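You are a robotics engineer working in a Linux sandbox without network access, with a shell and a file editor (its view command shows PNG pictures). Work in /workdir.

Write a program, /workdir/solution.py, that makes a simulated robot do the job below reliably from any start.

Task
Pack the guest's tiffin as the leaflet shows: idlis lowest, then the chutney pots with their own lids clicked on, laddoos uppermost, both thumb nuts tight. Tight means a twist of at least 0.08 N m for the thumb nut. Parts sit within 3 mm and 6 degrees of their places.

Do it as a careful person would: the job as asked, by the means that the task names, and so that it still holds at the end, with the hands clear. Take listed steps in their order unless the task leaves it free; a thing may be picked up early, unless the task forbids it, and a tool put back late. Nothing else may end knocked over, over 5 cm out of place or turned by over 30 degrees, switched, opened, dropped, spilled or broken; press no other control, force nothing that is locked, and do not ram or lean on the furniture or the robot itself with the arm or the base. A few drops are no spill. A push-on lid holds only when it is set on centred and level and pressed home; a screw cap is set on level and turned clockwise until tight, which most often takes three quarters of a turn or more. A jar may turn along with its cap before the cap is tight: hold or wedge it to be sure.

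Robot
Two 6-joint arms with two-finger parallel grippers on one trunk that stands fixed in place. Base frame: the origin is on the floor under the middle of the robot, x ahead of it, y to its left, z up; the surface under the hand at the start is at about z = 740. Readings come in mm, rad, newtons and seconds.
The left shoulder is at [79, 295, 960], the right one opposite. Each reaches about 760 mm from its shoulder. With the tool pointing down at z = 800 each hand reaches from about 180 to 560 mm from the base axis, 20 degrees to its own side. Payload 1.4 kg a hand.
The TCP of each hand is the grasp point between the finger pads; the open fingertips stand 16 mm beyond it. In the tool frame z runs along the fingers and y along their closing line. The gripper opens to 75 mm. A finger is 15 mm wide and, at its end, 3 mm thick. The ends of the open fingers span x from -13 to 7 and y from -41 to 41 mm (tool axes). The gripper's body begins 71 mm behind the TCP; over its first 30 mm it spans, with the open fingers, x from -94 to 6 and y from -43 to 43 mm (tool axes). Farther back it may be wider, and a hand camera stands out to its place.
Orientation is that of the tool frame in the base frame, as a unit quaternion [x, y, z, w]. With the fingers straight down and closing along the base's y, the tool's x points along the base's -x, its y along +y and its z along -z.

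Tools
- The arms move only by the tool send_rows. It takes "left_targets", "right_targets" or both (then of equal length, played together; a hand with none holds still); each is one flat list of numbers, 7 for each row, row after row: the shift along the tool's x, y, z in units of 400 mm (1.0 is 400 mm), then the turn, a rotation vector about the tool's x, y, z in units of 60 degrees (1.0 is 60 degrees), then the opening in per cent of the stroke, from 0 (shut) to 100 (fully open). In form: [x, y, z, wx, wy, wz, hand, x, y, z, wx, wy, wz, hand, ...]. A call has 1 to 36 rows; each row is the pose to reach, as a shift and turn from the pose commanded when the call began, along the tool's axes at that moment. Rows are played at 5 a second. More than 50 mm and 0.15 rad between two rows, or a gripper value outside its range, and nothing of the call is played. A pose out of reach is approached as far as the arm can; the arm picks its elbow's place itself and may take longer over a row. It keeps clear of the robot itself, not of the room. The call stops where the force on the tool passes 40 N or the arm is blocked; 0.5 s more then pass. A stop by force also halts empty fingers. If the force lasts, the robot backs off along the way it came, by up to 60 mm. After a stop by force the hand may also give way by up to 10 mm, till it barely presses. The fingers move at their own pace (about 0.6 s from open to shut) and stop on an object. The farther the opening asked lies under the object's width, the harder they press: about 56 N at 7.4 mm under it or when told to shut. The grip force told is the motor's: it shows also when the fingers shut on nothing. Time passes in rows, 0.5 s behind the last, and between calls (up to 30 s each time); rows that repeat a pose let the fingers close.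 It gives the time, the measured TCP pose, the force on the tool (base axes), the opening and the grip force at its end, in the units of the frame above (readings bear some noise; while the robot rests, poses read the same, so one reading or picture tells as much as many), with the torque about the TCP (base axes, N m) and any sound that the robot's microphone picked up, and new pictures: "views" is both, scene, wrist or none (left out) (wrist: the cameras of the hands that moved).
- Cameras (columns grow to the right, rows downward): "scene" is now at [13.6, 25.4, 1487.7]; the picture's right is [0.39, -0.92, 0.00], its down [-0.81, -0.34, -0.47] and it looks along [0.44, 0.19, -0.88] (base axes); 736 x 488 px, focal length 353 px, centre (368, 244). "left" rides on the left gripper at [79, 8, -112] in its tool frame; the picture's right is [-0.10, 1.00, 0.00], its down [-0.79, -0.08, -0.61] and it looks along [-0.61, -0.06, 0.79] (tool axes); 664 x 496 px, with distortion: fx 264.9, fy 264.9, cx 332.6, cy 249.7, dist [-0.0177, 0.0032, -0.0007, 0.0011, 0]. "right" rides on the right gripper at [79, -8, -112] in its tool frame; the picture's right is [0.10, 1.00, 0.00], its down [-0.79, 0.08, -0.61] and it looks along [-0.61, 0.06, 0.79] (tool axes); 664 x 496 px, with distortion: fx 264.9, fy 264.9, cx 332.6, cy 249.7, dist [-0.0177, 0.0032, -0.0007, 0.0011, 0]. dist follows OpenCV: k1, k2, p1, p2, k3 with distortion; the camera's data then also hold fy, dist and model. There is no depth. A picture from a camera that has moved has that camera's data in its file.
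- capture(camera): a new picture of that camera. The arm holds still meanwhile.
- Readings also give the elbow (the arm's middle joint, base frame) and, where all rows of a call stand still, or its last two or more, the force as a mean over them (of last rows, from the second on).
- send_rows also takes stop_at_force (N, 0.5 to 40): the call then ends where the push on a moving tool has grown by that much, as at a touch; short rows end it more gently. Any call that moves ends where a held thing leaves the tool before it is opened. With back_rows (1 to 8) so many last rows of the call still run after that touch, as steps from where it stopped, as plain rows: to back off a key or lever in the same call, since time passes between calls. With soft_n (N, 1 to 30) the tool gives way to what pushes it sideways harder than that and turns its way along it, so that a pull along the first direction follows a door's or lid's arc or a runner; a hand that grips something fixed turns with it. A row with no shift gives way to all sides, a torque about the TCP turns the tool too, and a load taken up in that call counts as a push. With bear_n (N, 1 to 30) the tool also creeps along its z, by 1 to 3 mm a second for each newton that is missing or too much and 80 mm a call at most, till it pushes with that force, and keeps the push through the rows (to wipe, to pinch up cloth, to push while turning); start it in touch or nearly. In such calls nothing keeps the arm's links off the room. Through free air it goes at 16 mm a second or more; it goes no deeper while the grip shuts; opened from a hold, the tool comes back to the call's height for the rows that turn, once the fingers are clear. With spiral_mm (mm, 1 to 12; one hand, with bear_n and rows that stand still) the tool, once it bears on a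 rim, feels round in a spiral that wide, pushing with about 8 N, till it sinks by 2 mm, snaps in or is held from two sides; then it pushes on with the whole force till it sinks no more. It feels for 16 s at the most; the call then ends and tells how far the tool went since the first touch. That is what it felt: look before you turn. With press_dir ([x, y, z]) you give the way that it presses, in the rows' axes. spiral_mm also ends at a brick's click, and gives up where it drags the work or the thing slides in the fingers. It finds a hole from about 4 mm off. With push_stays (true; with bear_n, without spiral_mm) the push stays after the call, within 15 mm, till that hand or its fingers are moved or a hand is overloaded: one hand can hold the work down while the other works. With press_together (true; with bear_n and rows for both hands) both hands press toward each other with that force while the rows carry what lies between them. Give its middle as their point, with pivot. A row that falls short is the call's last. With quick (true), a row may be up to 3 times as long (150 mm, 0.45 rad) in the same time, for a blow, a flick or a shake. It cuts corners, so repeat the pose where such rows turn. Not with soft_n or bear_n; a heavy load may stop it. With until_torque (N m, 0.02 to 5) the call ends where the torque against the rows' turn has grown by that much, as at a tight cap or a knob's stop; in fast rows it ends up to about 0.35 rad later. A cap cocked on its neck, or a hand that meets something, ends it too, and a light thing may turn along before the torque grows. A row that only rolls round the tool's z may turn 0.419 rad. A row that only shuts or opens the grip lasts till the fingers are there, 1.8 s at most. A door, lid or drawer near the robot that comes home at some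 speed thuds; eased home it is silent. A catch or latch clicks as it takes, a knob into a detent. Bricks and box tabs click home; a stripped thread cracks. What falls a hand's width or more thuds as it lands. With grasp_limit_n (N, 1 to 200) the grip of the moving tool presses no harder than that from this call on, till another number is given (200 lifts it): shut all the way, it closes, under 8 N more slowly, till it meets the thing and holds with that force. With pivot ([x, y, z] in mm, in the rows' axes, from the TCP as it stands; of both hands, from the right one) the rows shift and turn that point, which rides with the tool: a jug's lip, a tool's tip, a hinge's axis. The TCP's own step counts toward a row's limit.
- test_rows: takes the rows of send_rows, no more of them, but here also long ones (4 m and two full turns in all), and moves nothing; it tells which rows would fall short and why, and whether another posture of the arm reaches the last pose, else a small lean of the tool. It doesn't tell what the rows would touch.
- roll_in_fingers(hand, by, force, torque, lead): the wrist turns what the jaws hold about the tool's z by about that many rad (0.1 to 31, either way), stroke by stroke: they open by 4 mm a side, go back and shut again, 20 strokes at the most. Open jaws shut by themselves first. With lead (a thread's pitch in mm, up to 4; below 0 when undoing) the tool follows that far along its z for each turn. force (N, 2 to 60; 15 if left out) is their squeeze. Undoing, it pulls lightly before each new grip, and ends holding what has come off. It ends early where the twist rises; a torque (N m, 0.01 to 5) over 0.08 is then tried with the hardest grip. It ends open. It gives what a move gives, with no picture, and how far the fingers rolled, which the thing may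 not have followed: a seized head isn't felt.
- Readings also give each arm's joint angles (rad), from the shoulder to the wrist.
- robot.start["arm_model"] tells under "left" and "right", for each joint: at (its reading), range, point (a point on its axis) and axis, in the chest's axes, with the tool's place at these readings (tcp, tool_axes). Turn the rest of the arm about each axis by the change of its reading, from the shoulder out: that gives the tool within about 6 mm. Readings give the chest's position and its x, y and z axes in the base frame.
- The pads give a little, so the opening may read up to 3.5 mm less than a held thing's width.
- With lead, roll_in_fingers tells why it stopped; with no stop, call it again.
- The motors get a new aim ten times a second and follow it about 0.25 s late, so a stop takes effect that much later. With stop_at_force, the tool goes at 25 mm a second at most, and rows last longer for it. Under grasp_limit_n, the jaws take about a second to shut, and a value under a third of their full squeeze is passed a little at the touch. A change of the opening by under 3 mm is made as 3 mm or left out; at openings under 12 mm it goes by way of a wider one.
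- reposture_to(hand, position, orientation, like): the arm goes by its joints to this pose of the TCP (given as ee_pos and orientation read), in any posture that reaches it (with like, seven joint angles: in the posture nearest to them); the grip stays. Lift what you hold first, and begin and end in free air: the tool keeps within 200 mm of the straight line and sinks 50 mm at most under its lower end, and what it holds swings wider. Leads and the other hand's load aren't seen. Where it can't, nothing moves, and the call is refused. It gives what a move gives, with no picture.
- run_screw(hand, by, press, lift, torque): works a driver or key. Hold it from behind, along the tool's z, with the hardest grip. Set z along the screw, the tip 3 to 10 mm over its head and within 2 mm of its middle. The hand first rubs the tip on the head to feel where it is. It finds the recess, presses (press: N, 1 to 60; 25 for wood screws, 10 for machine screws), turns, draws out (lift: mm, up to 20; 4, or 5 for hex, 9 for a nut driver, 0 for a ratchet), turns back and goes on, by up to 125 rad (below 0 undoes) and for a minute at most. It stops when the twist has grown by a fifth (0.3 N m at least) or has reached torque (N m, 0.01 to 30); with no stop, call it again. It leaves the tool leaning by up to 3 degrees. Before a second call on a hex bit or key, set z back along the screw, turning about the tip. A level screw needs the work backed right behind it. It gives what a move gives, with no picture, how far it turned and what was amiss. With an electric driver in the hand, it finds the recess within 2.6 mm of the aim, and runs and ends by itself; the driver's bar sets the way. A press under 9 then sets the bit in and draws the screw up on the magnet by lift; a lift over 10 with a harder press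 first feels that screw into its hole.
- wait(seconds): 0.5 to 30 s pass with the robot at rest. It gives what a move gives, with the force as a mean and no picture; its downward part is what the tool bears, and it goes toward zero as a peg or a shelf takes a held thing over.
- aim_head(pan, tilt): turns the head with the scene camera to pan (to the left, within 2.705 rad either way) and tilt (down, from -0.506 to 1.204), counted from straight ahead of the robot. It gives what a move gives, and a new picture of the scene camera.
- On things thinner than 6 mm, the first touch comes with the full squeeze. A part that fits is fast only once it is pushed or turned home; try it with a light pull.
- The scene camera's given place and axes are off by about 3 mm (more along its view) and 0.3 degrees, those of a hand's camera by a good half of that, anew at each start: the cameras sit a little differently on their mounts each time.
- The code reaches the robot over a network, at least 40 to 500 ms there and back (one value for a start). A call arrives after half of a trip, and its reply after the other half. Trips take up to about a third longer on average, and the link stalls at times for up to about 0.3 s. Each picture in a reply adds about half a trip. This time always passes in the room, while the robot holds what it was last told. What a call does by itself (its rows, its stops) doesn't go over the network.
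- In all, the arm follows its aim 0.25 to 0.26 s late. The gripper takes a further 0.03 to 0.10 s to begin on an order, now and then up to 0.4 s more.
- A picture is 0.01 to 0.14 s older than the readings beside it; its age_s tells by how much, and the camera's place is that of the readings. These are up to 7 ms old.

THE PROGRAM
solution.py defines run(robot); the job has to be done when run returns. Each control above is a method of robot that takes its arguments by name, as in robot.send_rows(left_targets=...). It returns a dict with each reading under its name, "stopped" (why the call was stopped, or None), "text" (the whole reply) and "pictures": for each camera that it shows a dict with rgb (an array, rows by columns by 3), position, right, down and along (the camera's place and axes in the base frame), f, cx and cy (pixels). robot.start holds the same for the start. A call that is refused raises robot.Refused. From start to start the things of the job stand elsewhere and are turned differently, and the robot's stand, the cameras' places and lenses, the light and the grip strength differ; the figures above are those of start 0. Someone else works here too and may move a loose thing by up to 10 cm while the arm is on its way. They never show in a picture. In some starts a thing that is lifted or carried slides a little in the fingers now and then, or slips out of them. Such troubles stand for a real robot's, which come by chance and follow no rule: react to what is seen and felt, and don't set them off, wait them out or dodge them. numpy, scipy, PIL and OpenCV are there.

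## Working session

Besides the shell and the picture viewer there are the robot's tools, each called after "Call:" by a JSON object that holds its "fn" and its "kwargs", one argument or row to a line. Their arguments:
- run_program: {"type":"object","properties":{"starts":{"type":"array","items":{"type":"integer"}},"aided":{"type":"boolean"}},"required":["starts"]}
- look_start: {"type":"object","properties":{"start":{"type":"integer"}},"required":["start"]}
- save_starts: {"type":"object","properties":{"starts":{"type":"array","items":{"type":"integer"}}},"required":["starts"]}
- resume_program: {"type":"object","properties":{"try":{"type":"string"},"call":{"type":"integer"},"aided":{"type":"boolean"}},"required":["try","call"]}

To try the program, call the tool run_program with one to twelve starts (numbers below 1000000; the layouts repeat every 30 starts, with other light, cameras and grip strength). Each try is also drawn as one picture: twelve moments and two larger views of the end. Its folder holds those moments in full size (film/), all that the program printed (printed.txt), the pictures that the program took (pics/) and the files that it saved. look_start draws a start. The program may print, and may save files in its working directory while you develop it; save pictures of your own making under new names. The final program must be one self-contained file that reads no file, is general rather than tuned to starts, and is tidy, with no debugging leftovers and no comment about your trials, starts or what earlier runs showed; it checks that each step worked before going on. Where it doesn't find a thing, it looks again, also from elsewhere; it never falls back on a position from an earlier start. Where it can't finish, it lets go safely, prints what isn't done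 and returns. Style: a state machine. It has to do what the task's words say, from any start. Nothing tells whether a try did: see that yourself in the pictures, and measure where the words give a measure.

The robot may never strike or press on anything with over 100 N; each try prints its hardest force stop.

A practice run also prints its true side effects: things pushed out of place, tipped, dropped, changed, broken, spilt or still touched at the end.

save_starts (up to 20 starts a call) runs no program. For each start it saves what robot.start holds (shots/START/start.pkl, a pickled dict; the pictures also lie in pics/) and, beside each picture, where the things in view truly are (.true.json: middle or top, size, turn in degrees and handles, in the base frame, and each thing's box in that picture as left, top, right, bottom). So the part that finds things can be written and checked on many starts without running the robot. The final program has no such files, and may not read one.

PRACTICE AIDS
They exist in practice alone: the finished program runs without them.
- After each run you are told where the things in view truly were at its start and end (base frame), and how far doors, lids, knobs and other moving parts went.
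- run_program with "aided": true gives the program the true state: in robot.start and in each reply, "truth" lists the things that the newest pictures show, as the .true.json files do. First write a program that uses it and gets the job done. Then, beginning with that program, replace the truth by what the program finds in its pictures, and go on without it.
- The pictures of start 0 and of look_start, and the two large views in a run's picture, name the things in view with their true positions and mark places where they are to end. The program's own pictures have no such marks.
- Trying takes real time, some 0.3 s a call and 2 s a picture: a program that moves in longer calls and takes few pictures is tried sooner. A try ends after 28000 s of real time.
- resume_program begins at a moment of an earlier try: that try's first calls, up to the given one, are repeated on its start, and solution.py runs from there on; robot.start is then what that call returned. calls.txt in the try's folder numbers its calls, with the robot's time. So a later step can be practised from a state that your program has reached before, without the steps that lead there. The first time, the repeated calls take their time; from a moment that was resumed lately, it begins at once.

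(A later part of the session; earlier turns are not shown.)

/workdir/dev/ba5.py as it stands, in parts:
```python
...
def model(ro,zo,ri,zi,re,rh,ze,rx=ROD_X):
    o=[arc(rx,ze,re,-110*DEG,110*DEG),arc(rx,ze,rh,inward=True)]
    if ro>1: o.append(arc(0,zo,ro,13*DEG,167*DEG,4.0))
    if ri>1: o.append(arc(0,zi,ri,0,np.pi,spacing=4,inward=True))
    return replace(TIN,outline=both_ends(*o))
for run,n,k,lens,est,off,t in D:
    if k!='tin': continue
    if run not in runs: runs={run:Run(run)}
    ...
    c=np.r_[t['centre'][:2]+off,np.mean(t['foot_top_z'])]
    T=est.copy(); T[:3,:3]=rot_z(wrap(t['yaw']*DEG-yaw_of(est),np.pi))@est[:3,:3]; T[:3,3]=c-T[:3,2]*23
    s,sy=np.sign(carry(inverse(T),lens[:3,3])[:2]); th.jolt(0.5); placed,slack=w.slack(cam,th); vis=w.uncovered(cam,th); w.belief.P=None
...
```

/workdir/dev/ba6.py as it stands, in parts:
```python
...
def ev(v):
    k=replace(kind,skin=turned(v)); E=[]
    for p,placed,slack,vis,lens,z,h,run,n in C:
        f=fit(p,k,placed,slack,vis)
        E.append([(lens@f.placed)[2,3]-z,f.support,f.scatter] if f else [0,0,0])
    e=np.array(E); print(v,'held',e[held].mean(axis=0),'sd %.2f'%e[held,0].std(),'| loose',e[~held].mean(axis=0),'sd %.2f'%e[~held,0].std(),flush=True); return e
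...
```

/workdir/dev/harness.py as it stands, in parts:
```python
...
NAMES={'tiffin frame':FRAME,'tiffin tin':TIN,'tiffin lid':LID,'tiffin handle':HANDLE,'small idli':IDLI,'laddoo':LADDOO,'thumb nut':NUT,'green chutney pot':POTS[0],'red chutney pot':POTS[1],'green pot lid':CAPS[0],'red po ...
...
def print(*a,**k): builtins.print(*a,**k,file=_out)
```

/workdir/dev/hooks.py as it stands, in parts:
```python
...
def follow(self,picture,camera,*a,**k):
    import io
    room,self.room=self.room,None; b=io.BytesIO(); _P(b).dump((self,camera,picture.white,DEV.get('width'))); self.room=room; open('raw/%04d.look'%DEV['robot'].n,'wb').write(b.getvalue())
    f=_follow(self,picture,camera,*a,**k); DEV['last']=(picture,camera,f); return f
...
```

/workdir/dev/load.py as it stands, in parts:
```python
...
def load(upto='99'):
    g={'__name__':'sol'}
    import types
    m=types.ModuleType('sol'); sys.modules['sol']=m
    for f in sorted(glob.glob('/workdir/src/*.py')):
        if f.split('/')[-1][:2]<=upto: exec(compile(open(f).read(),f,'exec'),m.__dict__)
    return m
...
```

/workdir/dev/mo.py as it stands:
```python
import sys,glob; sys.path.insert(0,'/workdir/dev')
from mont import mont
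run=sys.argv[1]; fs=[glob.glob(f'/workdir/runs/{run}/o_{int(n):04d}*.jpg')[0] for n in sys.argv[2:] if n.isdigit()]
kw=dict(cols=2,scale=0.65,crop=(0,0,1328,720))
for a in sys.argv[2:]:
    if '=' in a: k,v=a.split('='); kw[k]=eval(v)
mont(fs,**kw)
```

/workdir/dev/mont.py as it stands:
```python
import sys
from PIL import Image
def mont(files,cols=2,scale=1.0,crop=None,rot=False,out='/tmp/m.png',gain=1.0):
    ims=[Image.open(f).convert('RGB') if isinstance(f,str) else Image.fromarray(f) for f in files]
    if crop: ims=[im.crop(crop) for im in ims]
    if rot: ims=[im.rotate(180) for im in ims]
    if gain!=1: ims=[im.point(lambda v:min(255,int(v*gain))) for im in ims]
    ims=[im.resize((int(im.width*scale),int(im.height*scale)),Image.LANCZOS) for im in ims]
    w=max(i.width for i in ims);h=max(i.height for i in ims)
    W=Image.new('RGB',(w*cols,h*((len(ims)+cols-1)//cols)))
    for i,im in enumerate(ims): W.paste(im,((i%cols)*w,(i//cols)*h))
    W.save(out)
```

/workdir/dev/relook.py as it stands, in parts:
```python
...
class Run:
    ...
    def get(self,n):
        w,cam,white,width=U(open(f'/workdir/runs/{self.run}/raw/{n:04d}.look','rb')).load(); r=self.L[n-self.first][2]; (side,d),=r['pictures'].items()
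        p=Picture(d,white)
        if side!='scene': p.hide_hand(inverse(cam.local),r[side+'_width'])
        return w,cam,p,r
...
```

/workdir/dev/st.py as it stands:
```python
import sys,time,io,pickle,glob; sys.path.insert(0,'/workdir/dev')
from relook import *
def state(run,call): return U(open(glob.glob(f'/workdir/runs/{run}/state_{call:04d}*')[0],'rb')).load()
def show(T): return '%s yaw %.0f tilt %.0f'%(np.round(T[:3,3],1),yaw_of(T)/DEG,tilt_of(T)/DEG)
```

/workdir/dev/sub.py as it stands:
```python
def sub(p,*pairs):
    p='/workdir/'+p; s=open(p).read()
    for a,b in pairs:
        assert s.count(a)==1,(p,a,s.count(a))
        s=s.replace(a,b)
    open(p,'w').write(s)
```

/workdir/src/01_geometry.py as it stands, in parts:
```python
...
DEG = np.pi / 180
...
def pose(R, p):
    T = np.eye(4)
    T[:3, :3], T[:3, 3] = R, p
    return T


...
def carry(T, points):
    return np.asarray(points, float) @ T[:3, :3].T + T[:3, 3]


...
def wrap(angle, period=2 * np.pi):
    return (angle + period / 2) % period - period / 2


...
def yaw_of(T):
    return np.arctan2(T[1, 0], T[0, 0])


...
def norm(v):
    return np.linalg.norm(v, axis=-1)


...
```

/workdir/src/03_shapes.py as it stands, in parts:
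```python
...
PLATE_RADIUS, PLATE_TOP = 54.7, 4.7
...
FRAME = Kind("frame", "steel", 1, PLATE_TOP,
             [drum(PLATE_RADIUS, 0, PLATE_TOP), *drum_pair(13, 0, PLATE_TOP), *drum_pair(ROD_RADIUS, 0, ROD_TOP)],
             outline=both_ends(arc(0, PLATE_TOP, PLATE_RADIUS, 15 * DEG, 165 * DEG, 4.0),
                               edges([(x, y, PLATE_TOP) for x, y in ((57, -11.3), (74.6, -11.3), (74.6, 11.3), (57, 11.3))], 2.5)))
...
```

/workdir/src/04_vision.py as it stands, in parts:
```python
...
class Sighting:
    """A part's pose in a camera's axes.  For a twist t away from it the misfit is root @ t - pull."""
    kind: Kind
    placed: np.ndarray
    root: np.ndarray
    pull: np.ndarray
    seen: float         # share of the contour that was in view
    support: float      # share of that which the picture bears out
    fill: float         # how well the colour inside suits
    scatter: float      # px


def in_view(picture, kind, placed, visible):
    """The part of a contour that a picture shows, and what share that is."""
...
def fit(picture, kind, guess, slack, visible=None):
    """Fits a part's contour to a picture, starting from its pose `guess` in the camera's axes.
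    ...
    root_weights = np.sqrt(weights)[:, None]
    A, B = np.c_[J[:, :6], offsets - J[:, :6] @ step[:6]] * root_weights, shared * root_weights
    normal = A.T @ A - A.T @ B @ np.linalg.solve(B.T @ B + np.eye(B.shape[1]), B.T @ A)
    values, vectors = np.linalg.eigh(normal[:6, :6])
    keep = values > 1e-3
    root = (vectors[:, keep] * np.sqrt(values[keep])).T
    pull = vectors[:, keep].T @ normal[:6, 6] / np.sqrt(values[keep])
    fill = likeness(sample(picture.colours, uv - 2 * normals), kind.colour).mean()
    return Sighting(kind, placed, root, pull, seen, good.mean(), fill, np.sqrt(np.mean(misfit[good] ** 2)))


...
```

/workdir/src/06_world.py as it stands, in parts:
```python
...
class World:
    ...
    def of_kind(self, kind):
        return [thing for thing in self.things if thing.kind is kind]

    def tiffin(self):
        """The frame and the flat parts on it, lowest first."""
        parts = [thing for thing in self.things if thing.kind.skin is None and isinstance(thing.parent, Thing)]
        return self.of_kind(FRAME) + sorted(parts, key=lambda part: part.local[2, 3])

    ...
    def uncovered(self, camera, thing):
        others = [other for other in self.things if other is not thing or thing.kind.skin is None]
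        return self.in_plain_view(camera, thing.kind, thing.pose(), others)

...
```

```bash
cd /workdir && export OMP_NUM_THREADS=1; grep -h STOP runs/026_start50/out.txt | sed 's/.*STOP//' | sed 's/row [0-9]*//' | sort | uniq -c | sort -rn | head -5 | cut -c1-250; sed -n '/#394 look/,/#431/p' runs/026_start37/out.txt | grep -v settle | cut -c1-190; cat > /tmp/a.py <<'E'
import sys,re; sys.path.insert(0,'/workdir/dev')
from st import *
R=Run('026_start37')
for n in (339,356,400,403,405,410,412,416,418,423,425,427,431,443):
    try: w,cam,p,r=R.get(n)
    except Exception: continue
    f=w.follow(p,cam); t=[t for t in r['truth'] if t['name']=='tiffin frame']
    print(n,show(w.of_kind(FRAME)[0].pose()),[(x['centre'][:2],x['yaw']) for x in t],[(k.kind.name,round(k.exposed,2),'%.2f'%f[k].support if k in f else None) for k in w.tiffin()])
E
python3 /tmp/a.py; python3 dev/mo.py 026_start37 400 425 "crop=(200,0,1100,700)" scale=0.8 cols=2
```

```text
     17  stopped in  (right hand): the torque grew by the amount asked; the commanded pose is now the measured one
  #394 look 11 thumb nut 1.00/0.52 [386.1  43.8 910.2] yaw -105.2 tilt 0.2 inhand [ 0. -0.  0. -0. -0.  0.]
  #396 look 12 thumb nut 1.00/0.52 [387.4  42.7 907.6] yaw -105.3 tilt 0.8 inhand [-0.1  0.1  0.   0.   0.  -0. ]
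  #398 look 12 thumb nut 1.00/0.52 [387.6  42.5 907.7] yaw -105.3 tilt 1.0 inhand [-0.  0.  0. -0. -0.  0.]
  #400 look 12 thumb nut 1.00/0.52 [387.7  42.3 907.7] yaw -105.3 tilt 1.2 inhand [-0.   0.1  0.  -0.   0.  -0. ]
Setback: the nut does not go onto its rod
#400 == recover step 6 thumb nut
  #402 look 15 thumb nut 0.92/0.52 [388.5  42.7 948.5] yaw -105.3 tilt 1.4 inhand [-0.5 -1.  -0.  -0.3 -0.1  0.6]
#402 == set_aside step 6 thumb nut
  #404 look 1 thumb nut 1.00/0.52 [369.4 313.6 769.3] yaw -0.2 tilt 1.1 inhand [-0.1  0.3  0.  -0.2  0.   0.4]
  #406 look 1 thumb nut 1.00/0.52 [371.4 314.9 753. ] yaw -0.1 tilt 0.6 inhand [ 0.1 -0.   0.  -0.  -0.   0.1]
    #409 fingers 35.1 -> 34.8  F 0.1
  #411 look 1 thumb nut 1.00/1.00 [367.7 316.4 740. ] yaw -0.0 tilt 0.0
#411 == choose step 6 thumb nut
   plan left thumb nut [367.7 316.4 740. ] yaw -0.0 tilt 0.0 pitch 16 to [386.   43.5 901.3] yaw 74.7 tilt 0.4 1.3s
#411 == fetch step 6 thumb nut
    #412 fingers 37.0 -> 38.2  F 0.1
  #414 look 7 thumb nut 1.00/1.00 [368.4 315.9 740.1] yaw -0.0 tilt 0.0
  #416 look 2 thumb nut 1.00/1.00 [368.3 315.9 740.1] yaw -0.0 tilt 0.0
    #420 fingers 0.0 -> 23.1  F 15.2
  #423 look 6 thumb nut 1.00/0.50 [364.1 316.1 754.2] yaw 0.0 tilt 0.4 inhand [ 0.  -0.6 -0.   0.6 -0.  -0.3]
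#423 == put_in step 6 thumb nut
  #425 look 12 thumb nut 1.00/0.52 [374.3  49.3 946.8] yaw -43.9 tilt 1.4 inhand [ 0.4 -0.9 -0.   0.7  0.  -0.5]
  #427 look 12 thumb nut 1.00/0.52 [373.8  46.  911.2] yaw -44.1 tilt 1.1 inhand [ 0.1 -0.3  0.   0.3  0.1 -0.4]
  #431 look 12 thumb nut 1.00/0.52 [372.9  45.3 909.7] yaw -44.3 tilt 0.5 inhand [ 0.1 -0.2  0.   0.1  0.  -0.2]
339 [369.9 -19.8 740.2] yaw 75 tilt 0 [([367.0, -20.0], 75.0)] [('frame', np.float64(0.34), '0.95'), ('tin', np.float64(0.32), '0.66'), ('tin', np.float64(0.28), '0.86'), ('tin', np.float64(0.42), '1.00'), ('lid', np.float64(0.52), '0.89'), ('handle', np.float64(0.7), '0.83')]
356 [369.3 -19.3 740.3] yaw 75 tilt 0 [([367.0, -20.0], 75.0)] [('frame', np.float64(0.39), '0.98'), ('tin', np.float64(0.35), '0.84'), ('tin', np.float64(0.35), '0.85'), ('tin', np.float64(0.37), '0.94'), ('lid', np.float64(0.48), '0.92'), ('handle', np.float64(0.62), '0.80')]
400 [369.4 -19.4 740.4] yaw 75 tilt 0 [([367.0, -20.0], 75.0)] [('frame', np.float64(0.39), '0.98'), ('tin', np.float64(0.35), '0.82'), ('tin', np.float64(0.35), '0.87'), ('tin', np.float64(0.37), '0.94'), ('lid', np.float64(0.5), '0.94'), ('handle', np.float64(0.62), '0.79')]
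416 [367.4 -17.7 740.4] yaw 87 tilt 0 [([367.0, -20.0], 75.0)] [('frame', np.float64(0.53), '0.63'), ('tin', np.float64(0.42), None), ('tin', np.float64(0.32), None), ('tin', np.float64(0.21), None), ('lid', np.float64(0.21), None), ('handle', np.float64(0.0), None)]
423 [368.2 -16.8 740.4] yaw 86 tilt 0 [([367.0, -20.0], 75.0)] [('frame', np.float64(0.53), '0.72'), ('tin', np.float64(0.45), '0.75'), ('tin', np.float64(0.35), '0.59'), ('tin', np.float64(0.22), None), ('lid', np.float64(0.22), None), ('handle', np.float64(0.0), None)]
425 [368.9 -19.3 740.3] yaw 86 tilt 0 [([367.0, -20.0], 75.0)] [('frame', np.float64(0.47), '0.60'), ('tin', np.float64(0.38), None), ('tin', np.float64(0.36), None), ('tin', np.float64(0.48), '0.79'), ('lid', np.float64(0.52), '0.75'), ('handle', np.float64(0.4), None)]
427 [369.  -19.6 740.3] yaw 86 tilt 0 [([367.0, -20.0], 75.0)] [('frame', np.float64(0.47), '0.63'), ('tin', np.float64(0.38), None), ('tin', np.float64(0.37), None), ('tin', np.float64(0.46), '0.73'), ('lid', np.float64(0.55), '0.64'), ('handle', np.float64(0.23), None)]
431 [369.  -19.6 740.3] yaw 85 tilt 0 [([367.0, -20.0], 75.0)] [('frame', np.float64(0.47), '0.62'), ('tin', np.float64(0.38), None), ('tin', np.float64(0.37), None), ('tin', np.float64(0.45), '0.72'), ('lid', np.float64(0.52), '0.65'), ('handle', np.float64(0.2), None)]
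443 [369.2 -19.6 740.3] yaw 75 tilt 0 [([367.0, -20.0], 75.0)] [('frame', np.float64(0.47), '1.00'), ('tin', np.float64(0.38), '0.86'), ('tin', np.float64(0.37), '0.79'), ('tin', np.float64(0.45), '0.93'), ('lid', np.float64(0.53), '0.91'), ('handle', np.float64(0.2), None)]
```

View /tmp/m.png

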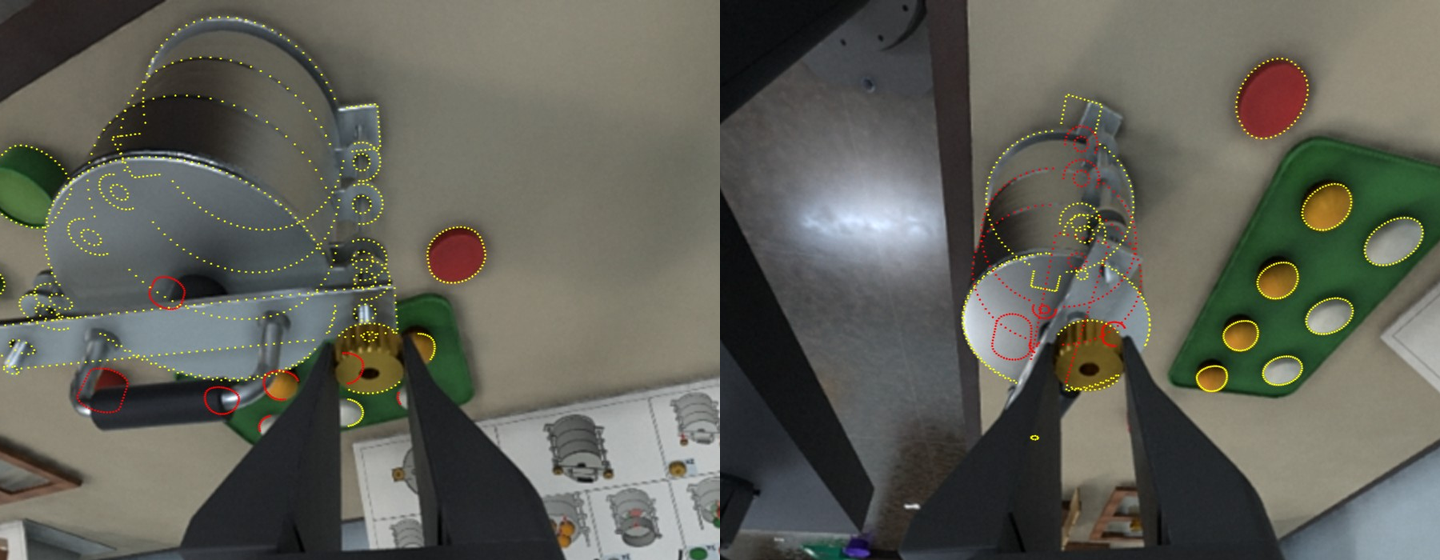

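```bash
cd /workdir && export OMP_NUM_THREADS=1; cat dev/load.py dev/sub.py; python3 - <<'E'
import sys; sys.path.insert(0,'dev')
from sub import sub
sub('src/04_vision.py',
('''    scatter: float      # px
''','''    ends: float         # the support of its ears alone, which tell how it is turned
'''),
('''    return Sighting(kind, placed, root, pull, seen, good.mean(), fill, np.sqrt(np.mean(misfit[good] ** 2)))
''','''    ends = good[np.abs(points[:, 0]) > PLATE_RADIUS + 1]
    return Sighting(kind, placed, root, pull, seen, good.mean(), fill, ends.mean() if len(ends) > 11 else 1.0)
'''))
E
grep -n scatter src/*.py dev/ba6.py | head; sed -i 's/f.scatter/f.fill/' dev/ba6.py
cat > dev/ends.py <<'E'
import sys,re,glob; sys.path.insert(0,'/workdir/dev')
from st import *
rows=[]
for d in sys.argv[2:]:
    R=Run(d); fs=sorted(glob.glob(f'/workdir/runs/{d}/raw/*.look'))
    for f in fs[14::4]:
        n=int(f[-9:-5]); w,cam,p,r=R.get(n)
        if 'scene' in r['pictures']: continue
        lens=cam.pose()
        for th in w.things:
            if th.kind.skin is not None: continue
            placed,slack=w.slack(cam,th)
            if placed[2,3]<40: continue
            vis=w.uncovered(cam,th); ex=in_view(p,th.kind,placed,vis)[3]
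            if ex<0.25: continue
            s=fit(p,th.kind,placed,slack,vis); way=lens[:3,3]-carry(th.pose(),[0,0,th.kind.face])
            T=[t for t in r['truth'] if NAMES.get(t['name']) is th.kind]; c=carry(th.pose(),[0,0,th.kind.height/2]); t=min(T,key=lambda t:norm(c-t['centre'])) if T else None
            ok=t and norm(c-t['centre'])<8 and abs(wrap(t['yaw']*DEG-yaw_of(th.pose()),np.pi))<3.5*DEG
            rows.append((d,n,th.kind.name,'held' if th.held else 'loose' if th.loose else 'on',norm(way),np.degrees(np.arcsin(way[2]/norm(way))),ex,s.support if s else 0,s.ends if s else 0,s.fill if s else 0,None if t is None else bool(ok)))
pickle.dump(rows,open(sys.argv[1],'wb'))
E
(python3 dev/ends.py /tmp/e1.pkl 026_start30 026_start31 026_start33 026_start37 026_start40 026_start44 & python3 dev/ends.py /tmp/e2.pkl 026_start49 026_start50 026_start52 026_start53 026_start56 026_start59; wait)
cat > /tmp/a.py <<'E'
import pickle,numpy as np
np.set_printoptions(precision=2,suppress=True,linewidth=170)
R=pickle.load(open('/tmp/e1.pkl','rb'))+pickle.load(open('/tmp/e2.pkl','rb'))
def S(name,rs):
    if len(rs)<3: return
    a=np.array([r[7:9] for r in rs]); m=a[:,0]>0.55; print('%-34s n=%4d sup>.55 %.2f | ends of those pct 2,10,50:'%(name,len(rs),m.mean()),np.percentile(a[m,1],[2,10,50,90]) if m.any() else '')
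for k in ('frame','tin','lid','handle'):
    for st in ('loose','on','held'):
        S(f'{k} {st} ok',[r for r in R if r[2]==k and r[3]==st and r[10] and r[5]>30 and r[4]<450]); S(f'{k} {st} WRONG',[r for r in R if r[2]==k and r[3]==st and r[10] is False])
for lo,hi in ((0,15),(15,22),(22,30),(30,40),(40,90)):
    for a,b in ((0,300),(300,450),(450,2000)): S(f'elev {lo}-{hi} d {a}-{b}',[r for r in R if r[10] and r[3]=='loose' and lo<=r[5]<hi and a<=r[4]<b and r[6]>0.6])
E
python3 /tmp/a.py
```

```text
import glob,pickle,sys
import numpy as np
np.set_printoptions(precision=2,suppress=True,linewidth=170)
def load(upto='99'):
    g={'__name__':'sol'}
    import types
    m=types.ModuleType('sol'); sys.modules['sol']=m
    for f in sorted(glob.glob('/workdir/src/*.py')):
        if f.split('/')[-1][:2]<=upto: exec(compile(open(f).read(),f,'exec'),m.__dict__)
    return m
def readT(r,s):
    from scipy.spatial.transform import Rotation
    T=np.eye(4); T[:3,:3]=Rotation.from_quat(r[s+'_orientation']).as_matrix(); T[:3,3]=r[s+'_ee_pos']; return T
class Lazy(dict):
    def __getitem__(self,k):
        import cv2
        v=dict.__getitem__(self,k)
        if k!='rgb' or isinstance(v,np.ndarray): return v
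        return cv2.imdecode(np.frombuffer(v,np.uint8),1) if isinstance(v,bytes) else cv2.imread('/workdir/runs/%s/%s'%(self['run'],v))
def log(run):
    import cv2
    L=pickle.load(open(f'/workdir/runs/{run}/log.pkl','rb'))
    for n,k,r in L:
        for k,p in r.get('pictures',{}).items(): r['pictures'][k]=Lazy(p,run=run)
    return L
def sub(p,*pairs):
    p='/workdir/'+p; s=open(p).read()
    for a,b in pairs:
        assert s.count(a)==1,(p,a,s.count(a))
        s=s.replace(a,b)
    open(p,'w').write(s)
src/04_vision.py:176:    firmness, middle, scatter = np.linalg.inv(slack), np.zeros(6), slack
src/04_vision.py:178:        twists = np.vstack([middle, chance.multivariate_normal(middle, scatter, count, method="eigh")])
src/04_vision.py:188:        middle, scatter = best[0], (best - best[0]).T @ (best - best[0]) / 12 + 0.1 * scatter
dev/ba6.py:28:        E.append([(lens@f.placed)[2,3]-z,f.support,f.scatter] if f else [0,0,0])
frame loose ok                     n= 223 sup>.55 1.00 | ends of those pct 2,10,50: [0.87 0.95 1.   1.  ]
frame held ok                      n=  10 sup>.55 1.00 | ends of those pct 2,10,50: [0.97 0.98 1.   1.  ]
tin loose ok                       n=  50 sup>.55 1.00 | ends of those pct 2,10,50: [0.82 0.87 1.   1.  ]
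tin loose WRONG                    n=   3 sup>.55 0.00 | ends of those pct 2,10,50: 
tin on ok                          n= 372 sup>.55 0.98 | ends of those pct 2,10,50: [0.46 0.76 1.   1.  ]
tin on WRONG                       n=   4 sup>.55 0.50 | ends of those pct 2,10,50: [1. 1. 1. 1.]
tin held ok                        n=  59 sup>.55 1.00 | ends of those pct 2,10,50: [0.77 0.81 0.94 1.  ]
tin held WRONG                     n=   7 sup>.55 1.00 | ends of those pct 2,10,50: [0.67 0.7  0.82 0.87]
lid loose ok                       n=   7 sup>.55 1.00 | ends of those pct 2,10,50: [0.96 0.98 1.   1.  ]
lid on ok                          n=  91 sup>.55 1.00 | ends of those pct 2,10,50: [0.63 0.73 0.95 1.  ]
lid held ok                        n=  16 sup>.55 1.00 | ends of those pct 2,10,50: [0.58 0.75 0.96 1.  ]
handle loose ok                    n=  93 sup>.55 1.00 | ends of those pct 2,10,50: [0.95 1.   1.   1.  ]
handle loose WRONG                 n=   9 sup>.55 0.44 | ends of those pct 2,10,50: [0.44 0.44 0.46 0.78]
handle on ok                       n=  61 sup>.55 0.93 | ends of those pct 2,10,50: [0.56 0.73 0.86 1.  ]
handle held ok                     n=  10 sup>.55 0.50 | ends of those pct 2,10,50: [0.92 0.92 1.   1.  ]
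elev 0-15 d 450-2000               n=  15 sup>.55 0.93 | ends of those pct 2,10,50: [0.15 0.33 0.53 0.83]
elev 15-22 d 300-450               n=   8 sup>.55 1.00 | ends of those pct 2,10,50: [0.76 0.76 0.87 1.  ]
elev 15-22 d 450-2000              n=  25 sup>.55 1.00 | ends of those pct 2,10,50: [0.51 0.55 0.86 0.96]
elev 22-30 d 0-300                 n=   4 sup>.55 1.00 | ends of those pct 2,10,50: [0.84 0.86 0.94 0.98]
elev 22-30 d 300-450               n=   8 sup>.55 1.00 | ends of those pct 2,10,50: [0.88 0.89 0.95 1.  ]
elev 22-30 d 450-2000              n=  17 sup>.55 1.00 | ends of those pct 2,10,50: [0.67 0.73 0.9  0.96]
elev 30-40 d 0-300                 n=  16 sup>.55 1.00 | ends of those pct 2,10,50: [0.77 0.83 0.97 1.  ]
elev 30-40 d 300-450               n=   9 sup>.55 1.00 | ends of those pct 2,10,50: [0.87 0.87 1.   1.  ]
elev 30-40 d 450-2000              n=   5 sup>.55 1.00 | ends of those pct 2,10,50: [0.83 0.85 0.89 0.99]
elev 40-90 d 0-300                 n=  39 sup>.55 1.00 | ends of those pct 2,10,50: [0.75 0.91 1.   1.  ]
elev 40-90 d 300-450               n=  45 sup>.55 1.00 | ends of those pct 2,10,50: [0.95 0.99 1.   1.  ]
```

```bash
cd /workdir && export OMP_NUM_THREADS=1; cat > /tmp/a.py <<'E'
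import sys,re; sys.path.insert(0,'/workdir/dev')
from st import *
R=Run('026_start37')
for n in (411,414,416,423,425,427,431,434,439,441):
    try: w,cam,p,r=R.get(n)
    except Exception: continue
    y0=yaw_of(w.of_kind(FRAME)[0].pose())/DEG; o=[]
    for th in w.tiffin():
        placed,slack=w.slack(cam,th); vis=w.uncovered(cam,th); ex=in_view(p,th.kind,placed,vis)[3] if placed[2,3]>40 else 0
        s=fit(p,th.kind,placed,slack,vis) if ex>0.2 else None; o.append('%s ex%.2f %s'%(th.kind.name,ex,'%.2f/%.2f'%(s.support,s.ends) if s else '-'))
    way=cam.pose()[:3,3]-w.tiffin()[0].pose()[:3,3]
    f=w.follow(p,cam); print(n,'yaw %.0f->%.0f'%(y0,yaw_of(w.of_kind(FRAME)[0].pose())/DEG),'d %.0f el %.0f'%(norm(way),np.degrees(np.arcsin(way[2]/norm(way)))),o)
E
python3 /tmp/a.py; python3 dev/mo.py 026_start37 414 "crop=(200,200,1100,800)" scale=1.2 cols=1
```

```text
411 yaw 75->75 d 263 el 28 ['frame ex0.00 -', 'tin ex0.00 -', 'tin ex0.00 -', 'tin ex0.00 -', 'lid ex0.00 -', 'handle ex0.00 -']
414 yaw 75->88 d 443 el 21 ['frame ex0.53 0.97/1.00', 'tin ex0.43 0.70/0.42', 'tin ex0.42 0.70/0.38', 'tin ex0.36 0.59/0.00', 'lid ex0.72 0.75/0.62', 'handle ex0.60 0.92/0.86']
416 yaw 88->87 d 426 el 16 ['frame ex0.53 0.63/0.35', 'tin ex0.42 0.64/0.44', 'tin ex0.32 0.35/0.54', 'tin ex0.21 0.60/0.57', 'lid ex0.21 0.80/0.83', 'handle ex0.00 -']
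423 yaw 87->86 d 420 el 16 ['frame ex0.53 0.72/0.39', 'tin ex0.45 0.75/0.33', 'tin ex0.35 0.59/0.21', 'tin ex0.22 0.63/0.70', 'lid ex0.22 0.52/0.37', 'handle ex0.00 -']
425 yaw 86->86 d 352 el 61 ['frame ex0.47 0.60/0.19', 'tin ex0.38 0.36/0.25', 'tin ex0.36 0.40/0.16', 'tin ex0.48 0.79/1.00', 'lid ex0.52 0.75/1.00', 'handle ex0.40 -']
427 yaw 86->86 d 321 el 59 ['frame ex0.47 0.63/0.26', 'tin ex0.38 0.49/0.31', 'tin ex0.37 0.38/0.08', 'tin ex0.46 0.73/1.00', 'lid ex0.55 0.64/0.10', 'handle ex0.23 -']
431 yaw 86->85 d 319 el 59 ['frame ex0.47 0.62/0.22', 'tin ex0.38 0.51/0.20', 'tin ex0.37 0.37/0.15', 'tin ex0.45 0.72/1.00', 'lid ex0.52 0.65/0.14', 'handle ex0.20 -']
434 yaw 85->74 d 319 el 59 ['frame ex0.47 0.65/0.27', 'tin ex0.38 0.54/0.27', 'tin ex0.37 0.37/0.08', 'tin ex0.45 0.73/1.00', 'lid ex0.52 0.61/0.04', 'handle ex0.20 -']
439 yaw 74->74 d 316 el 59 ['frame ex0.46 0.96/1.00', 'tin ex0.37 0.74/0.88', 'tin ex0.37 0.71/0.96', 'tin ex0.45 0.89/0.57', 'lid ex0.52 0.91/0.77', 'handle ex0.19 -']
441 yaw 74->75 d 316 el 58 ['frame ex0.46 1.00/1.00', 'tin ex0.37 0.88/0.92', 'tin ex0.37 0.74/0.88', 'tin ex0.45 0.88/0.42', 'lid ex0.52 0.91/0.75', 'handle ex0.20 -']
```

View /tmp/m.png

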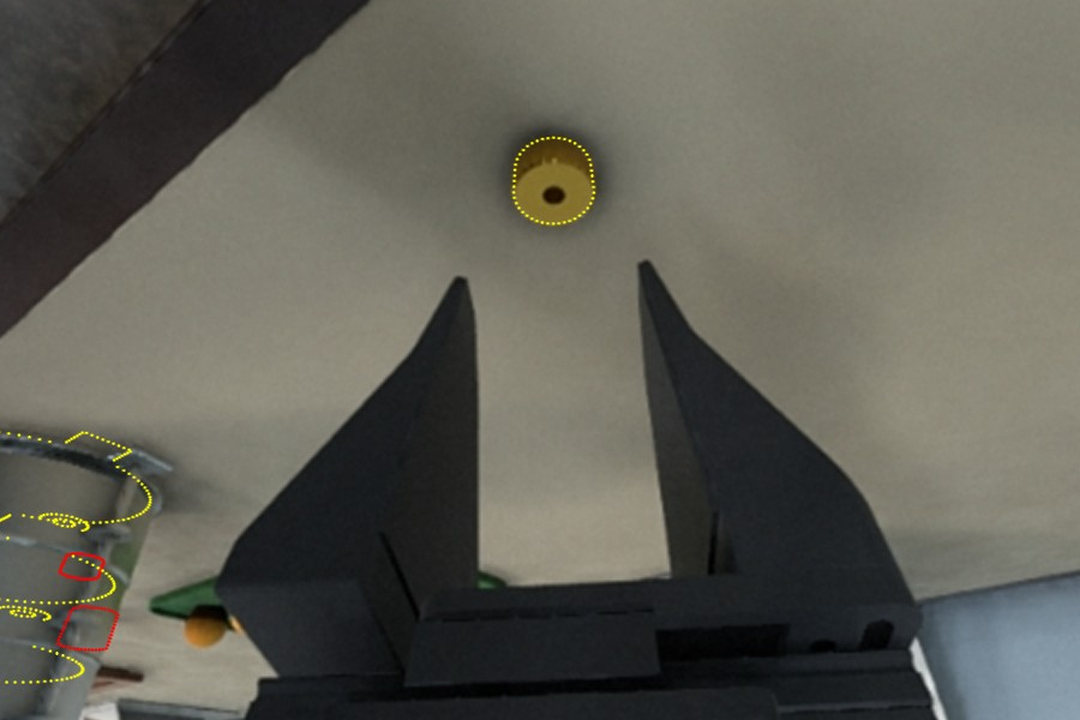

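```bash
cd /workdir && export OMP_NUM_THREADS=1; grep -h -B4 -A4 -E "left the tool|slipped out" runs/02[1-6]_*/out.txt | grep -E "look|STOP|Setback|^--" | cut -c1-175 | head -50; cat dev/food.py; python3 dev/food.py 026_start31 026_start33 026_start53 026_start56 026_start59 026_start40
```

```text
   #346 STOP stopped in row 8 (right hand): the force on the tool passed its limit at 40 N (the readings are from after the stop); the commanded pose is now the measured one
  #347 look 3 idli UNSEEN [375.8 -36.  758.3] yaw 83.9 tilt 14.4 | truth [360. -16. 760.] yaw -94 tilt 164 z [743.0, 777.0] inhand [-0. -0. -0.  0. -0.  0.] doubted ['green po
Setback: the idli has slipped out
  #353 look 6 idli UNSEEN [372.5 -39.6 760.7] yaw 84.4 tilt 14.9 | truth [356. -24. 759.] yaw -94 tilt 164 z [742.0, 776.0]
--
  #234 look 6 idli 0.71/0.71 [328.7  49.6 816.3] yaw 37.2 tilt 12.2 | truth [330.  51. 826.] yaw -54 tilt 14 z [811.0, 842.0] inhand [ 0.2 -0.5 -0.  -0.2 -0.   0. ]
  #238 look 6 idli 0.74/0.71 [335.6  51.5 815.5] yaw 36.9 tilt 11.8 | truth [337.  53. 825.] yaw -55 tilt 13 z [810.0, 841.0] inhand [ 0.1  0.1  0.   0.2 -0.1 -0.3]
   #242 STOP stopped in row 9 (right hand): the held thing left the tool; the commanded pose is now the measured one
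Setback: the idli has slipped out
  #245 look 7 idli UNSEEN [321.1  37.8 743.8] yaw 37.7 tilt 17.4
  #247 look 3 idli UNSEEN [321.1  37.8 743.8] yaw 37.7 tilt 17.4
--
  #557 look 5 thumb nut 0.96/0.48 [ 339.6 -358.8  753.6] yaw -0.1 tilt 0.1 | truth [ 338. -359.  759.] yaw -51 tilt 0 z [753.0, 765.0] inhand [-0.  -0.1  0.   0.4  0.  -0. ]
   #558 STOP stopped in row 5 (right hand): the held thing left the tool; the commanded pose is now the measured one
Setback: the right hand was stopped: stopped in row 5 (right hand): the held thing left the tool; the commanded pose is now the measured one
  #561 look 8 thumb nut 0.90/1.00 [ 313.9 -399.3  740. ] yaw -0.0 tilt 0.0 | truth [ 312. -399.  746.] yaw -20 tilt 180 z [740.0, 752.0]
--
  #812 look 8
   #816 STOP stopped in row 14 (right hand): the held thing left the tool; the commanded pose is now the measured one
  #819 look 7
--
  #436 look 8 laddoo 0.97/0.62 [329.3  27.6 921. ] yaw 94.1 tilt 0.5 | truth [330.  28. 935.] yaw 4 tilt 2 z [919.0, 951.0] inhand [ 0.3 -0.7  0.   0.2 -0.1 -0.5]
  #438 look 5 laddoo 1.00/0.62 [326.8  27.4 878.8] yaw 94.6 tilt 1.1 | truth [328.  28. 893.] yaw 4 tilt 1 z [877.0, 909.0] inhand [ 0.1 -0.5  0.  -0.2  0.   0.1]
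  #440 look 5 laddoo 1.00/0.62 [324.9  27.8 876. ] yaw 94.7 tilt 0.9 | truth [326.  28. 890.] yaw 4 tilt 2 z [874.0, 907.0] inhand [ 0.2 -0.5  0.  -0.3 -0.   0.2]
   #441 STOP stopped in row 6 (right hand): the held thing left the tool; the commanded pose is now the measured one
Setback: something is in the way of the laddoo
  #444 look 6 laddoo 0.91/0.73 [316.6  22.7 830.2] yaw 89.6 tilt 0.1 | truth [318.  23. 844.] yaw -2 tilt 0 z [829.0, 860.0]
--
  #226 look 2 red pot 1.00/0.67 [ 552.4 -339.8  749.4] yaw 1.1 tilt 2.0 | truth [ 551. -339.  763.] yaw -70 tilt 1 z [749.0, 778.0] inhand [ 0.1  1.5 -0.   0.4  0.  -0.2]
   #227 STOP stopped in row 6 (right hand): the held thing left the tool; the commanded pose is now the measured one
Setback: the right hand was stopped: stopped in row 6 (right hand): the held thing left the tool; the commanded pose is now the measured one
  #230 look 1 red pot 0.96/1.00 [ 539.5 -338.   740. ] yaw 0.0 tilt 0.0 | truth [ 538. -335.  754.] yaw -72 tilt 0 z [740.0, 768.0]
import pickle,sys,re,numpy as np
np.set_printoptions(precision=1,suppress=True,linewidth=170)
for run in sys.argv[1:]:
    log=pickle.load(open(f'runs/{run}/log.pkl','rb')); last={}
    print('---',run)
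    for n,(name,kw,r) in enumerate(log):
        T=r.get('truth') if r.get('pictures') else None
        if not T: continue
        fr=[t for t in T if t['name']=='tiffin frame']
        if not fr: continue
        fr=fr[0]; c=np.array(fr['centre'][:2]); a=np.radians(fr['yaw']); R=np.array([[np.cos(a),np.sin(a)],[-np.sin(a),np.cos(a)]])
        tins=[t for t in T if t['name']=='tiffin tin' and np.hypot(*(t['centre'][:2]-c))<4 and t['foot_top_z'][0]<828]
        if not tins: continue
        top=max(tins,key=lambda t:t['centre'][2]); c=np.array(top['centre'][:2]); z0=top['foot_top_z'][0]
        S=[]
        for t in T:
            if t['name'] in('small idli','laddoo') or 'chutney' in t['name']:
                d=R@(t['centre'][:2]-c)
                if np.hypot(*d)<50 and 0<t['foot_top_z'][0]-z0<7: S.append((round(np.hypot(*d),1),round(np.degrees(np.arctan2(d[1],d[0]))),t['foot_top_z'][0]-z0,t['tilt']))
        key=[(round(s[0]/1.5),round(s[1]/5)) for s in S]
        if S and key!=last: print(n,' '.join('(r%.1f a%d z%d t%d)'%s for s in S))
        last=key
--- 026_start31
182 (r26.2 a33 z4 t0)
265 (r27.6 a149 z4 t0) (r27.2 a32 z4 t0)
301 (r27.6 a149 z4 t0) (r26.9 a-90 z4 t0) (r27.2 a32 z4 t0)
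332 (r28.3 a147 z4 t0) (r26.9 a-90 z4 t0) (r27.2 a32 z4 t0)
426 (r25.6 a-134 z4 t0)
455 (r27.8 a-45 z4 t0) (r25.6 a-134 z4 t0)
490 (r28.7 a44 z4 t0) (r27.8 a-45 z4 t0) (r25.6 a-134 z4 t0)
522 (r28.7 a44 z4 t0) (r26.8 a132 z4 t0) (r27.8 a-45 z4 t0) (r25.6 a-134 z4 t0)
--- 026_start33
243 (r21.0 a-92 z4 t0)
283 (r21.0 a-92 z4 t0) (r25.0 a89 z4 t0)
374 (r22.0 a-92 z4 t0) (r24.2 a84 z4 t0)
--- 026_start53
158 (r28.7 a-151 z4 t0)
220 (r27.5 a-33 z4 t0) (r28.7 a-151 z4 t0)
255 (r27.5 a-33 z4 t0) (r28.0 a90 z4 t0) (r28.7 a-151 z4 t0)
362 (r26.9 a45 z4 t0)
388 (r28.3 a138 z4 t0) (r26.9 a45 z4 t0)
418 (r28.3 a138 z4 t0) (r27.6 a-136 z4 t0) (r26.9 a45 z4 t0)
444 (r28.3 a138 z4 t0) (r27.6 a-136 z4 t0) (r31.9 a49 z4 t0) (r16.4 a-38 z4 t0)
454 (r28.3 a138 z4 t0) (r27.6 a-136 z4 t0) (r31.9 a49 z4 t0)
473 (r28.3 a138 z4 t0) (r28.3 a-138 z4 t0) (r32.6 a50 z4 t0) (r26.2 a-43 z4 t0)
--- 026_start56
169 (r26.9 a31 z4 t0)
243 (r28.3 a148 z4 t0) (r27.8 a30 z4 t0)
287 (r28.3 a148 z4 t0) (r28.0 a-88 z4 t0) (r27.8 a30 z4 t0)
404 (r25.5 a-132 z4 t0)
434 (r27.6 a-46 z4 t0) (r25.5 a-132 z4 t0)
470 (r27.6 a-46 z4 t0) (r25.5 a-132 z4 t0) (r26.2 a40 z4 t0)
510 (r24.8 a133 z4 t0) (r27.6 a-46 z4 t0) (r25.5 a-132 z4 t0) (r26.2 a40 z4 t0)
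--- 026_start59
213 (r23.0 a-90 z4 t0)
253 (r23.0 a-90 z4 t0) (r23.0 a88 z6 t2)
257 (r23.0 a-90 z4 t0)
265 (r22.0 a-90 z4 t0) (r24.1 a85 z4 t0)
--- 026_start40
304 (r27.8 a-141 z4 t0)
341 (r26.4 a-150 z4 t0)
383 (r25.6 a-148 z4 t0)
```

```bash
cd /workdir && export OMP_NUM_THREADS=1; (python3 dev/ba6.py idli "[[(round(a+b*np.cos(t),2),round(10+c*np.sin(t),2)) for t in np.arange(-60,76,15)*DEG] for a,b,c in ((5,15,10),(5,14.8,9.8),(5,15,9.6),(4,16,9.8),(3,17,10),(2,17.8,10),(5,14.6,10))]" | sed 's/^\[.*\] held/held/' > /tmp/o1 & python3 dev/ba6.py laddoo "[[(round(b*np.cos(t),2),round(z+c*np.sin(t),2)) for t in np.arange(-4,76,13)*DEG] for b,c,z in ((15.8,16,15.2),(15.7,15.8,15.2),(15.6,16,15.2),(15.8,15.7,15.2))]" | sed 's/^\[.*\] held/held/' > /tmp/o2; python3 dev/ba6.py "green pot" "[[(17.2,1.4),(18,28)]]" >>/tmp/o2;  python3 dev/ba6.py "red pot" "[[(17.2,1.4),(18,28)]]" >>/tmp/o2; wait); cat /tmp/o1; echo; cat /tmp/o2
sed -e "s/if k!='tin'/if k!='lid'/; s/replace(TIN/replace(LID/; s/T\[:3,2\]\*23/T[:3,2]*12.5/; s/,0,36\]/,0,7]/g" dev/ba5.py > dev/ba7.py; python3 dev/ba7.py "[(52.3,7.2,0,0,9.4,4.1,7.2),(52.3,9.1,0,0,9.4,4.1,9.1),(52.5,9.1,0,0,9.5,4.2,9.1,64.2),(52.6,8.6,0,0,9.5,4.2,8.6,64.3),(52.3,9.1,0,0,9.4,4.1,8)]"
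```

```text
91 52
held [0.16 0.78 0.85] sd 1.40 | loose [-0.8   0.95  0.87] sd 1.02
held [0.98 0.78 0.85] sd 2.00 | loose [0.12 0.95 0.87] sd 0.95
held [0.48 0.79 0.85] sd 1.42 | loose [-0.65  0.94  0.87] sd 1.08
held [0.54 0.78 0.85] sd 1.41 | loose [-0.6   0.94  0.87] sd 1.09
held [0.47 0.79 0.85] sd 1.23 | loose [-0.56  0.94  0.87] sd 1.11
held [1.34 0.78 0.86] sd 1.82 | loose [0.43 0.94 0.88] sd 0.98
held [1.6  0.79 0.85] sd 1.93 | loose [0.96 0.95 0.87] sd 0.91

69 45
held [0.91 0.96 0.83] sd 0.78 | loose [0.47 0.98 0.98] sd 0.41
held [1.57 0.96 0.84] sd 0.74 | loose [1.08 0.98 0.98] sd 0.34
held [1.68 0.96 0.84] sd 0.78 | loose [1.4  0.99 0.98] sd 0.26
held [1.3  0.96 0.83] sd 0.79 | loose [0.71 0.97 0.98] sd 0.49
24 12
[(17.2, 1.4), (18, 28)] held [0.91 0.97 0.23] sd 0.48 | loose [0.29 0.94 0.51] sd 0.87
18 10
[(17.2, 1.4), (18, 28)] held [0.89 0.99 0.1 ] sd 0.49 | loose [-0.15  0.99  0.32] sd 1.15
[52.3  7.2  0.   0.   9.4  4.1  7.2] mean [0.4  0.09 0.2  2.81 0.92 0.07] sd [0.38 0.66 0.49 0.31] max [1.15 1.36 1.13 3.34]
[52.3  9.1  0.   0.   9.4  4.1  9.1] mean [0.41 0.1  0.2  0.92 0.92 0.08] sd [0.37 0.66 0.48 0.31] max [1.15 1.35 1.13 1.45]
[52.5  9.1  0.   0.   9.5  4.2  9.1 64.2] mean [ 0.2  -0.13  0.04  0.59  0.93  0.04] sd [0.49 0.66 0.51 0.29] max [1.14 1.29 0.95 1.27]
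[52.6  8.6  0.   0.   9.5  4.2  8.6 64.3] mean [ 0.05 -0.25 -0.09  0.86  0.93  0.05] sd [0.64 0.7  0.56 0.38] max [1.65 1.42 1.13 1.69]
[52.3  9.1  0.   0.   9.4  4.1  8. ] mean [ 0.29 -0.09  0.47  1.45  0.8   0.46] sd [0.67 0.84 0.57 0.79] max [1.3  1.71 1.51 2.39]
```

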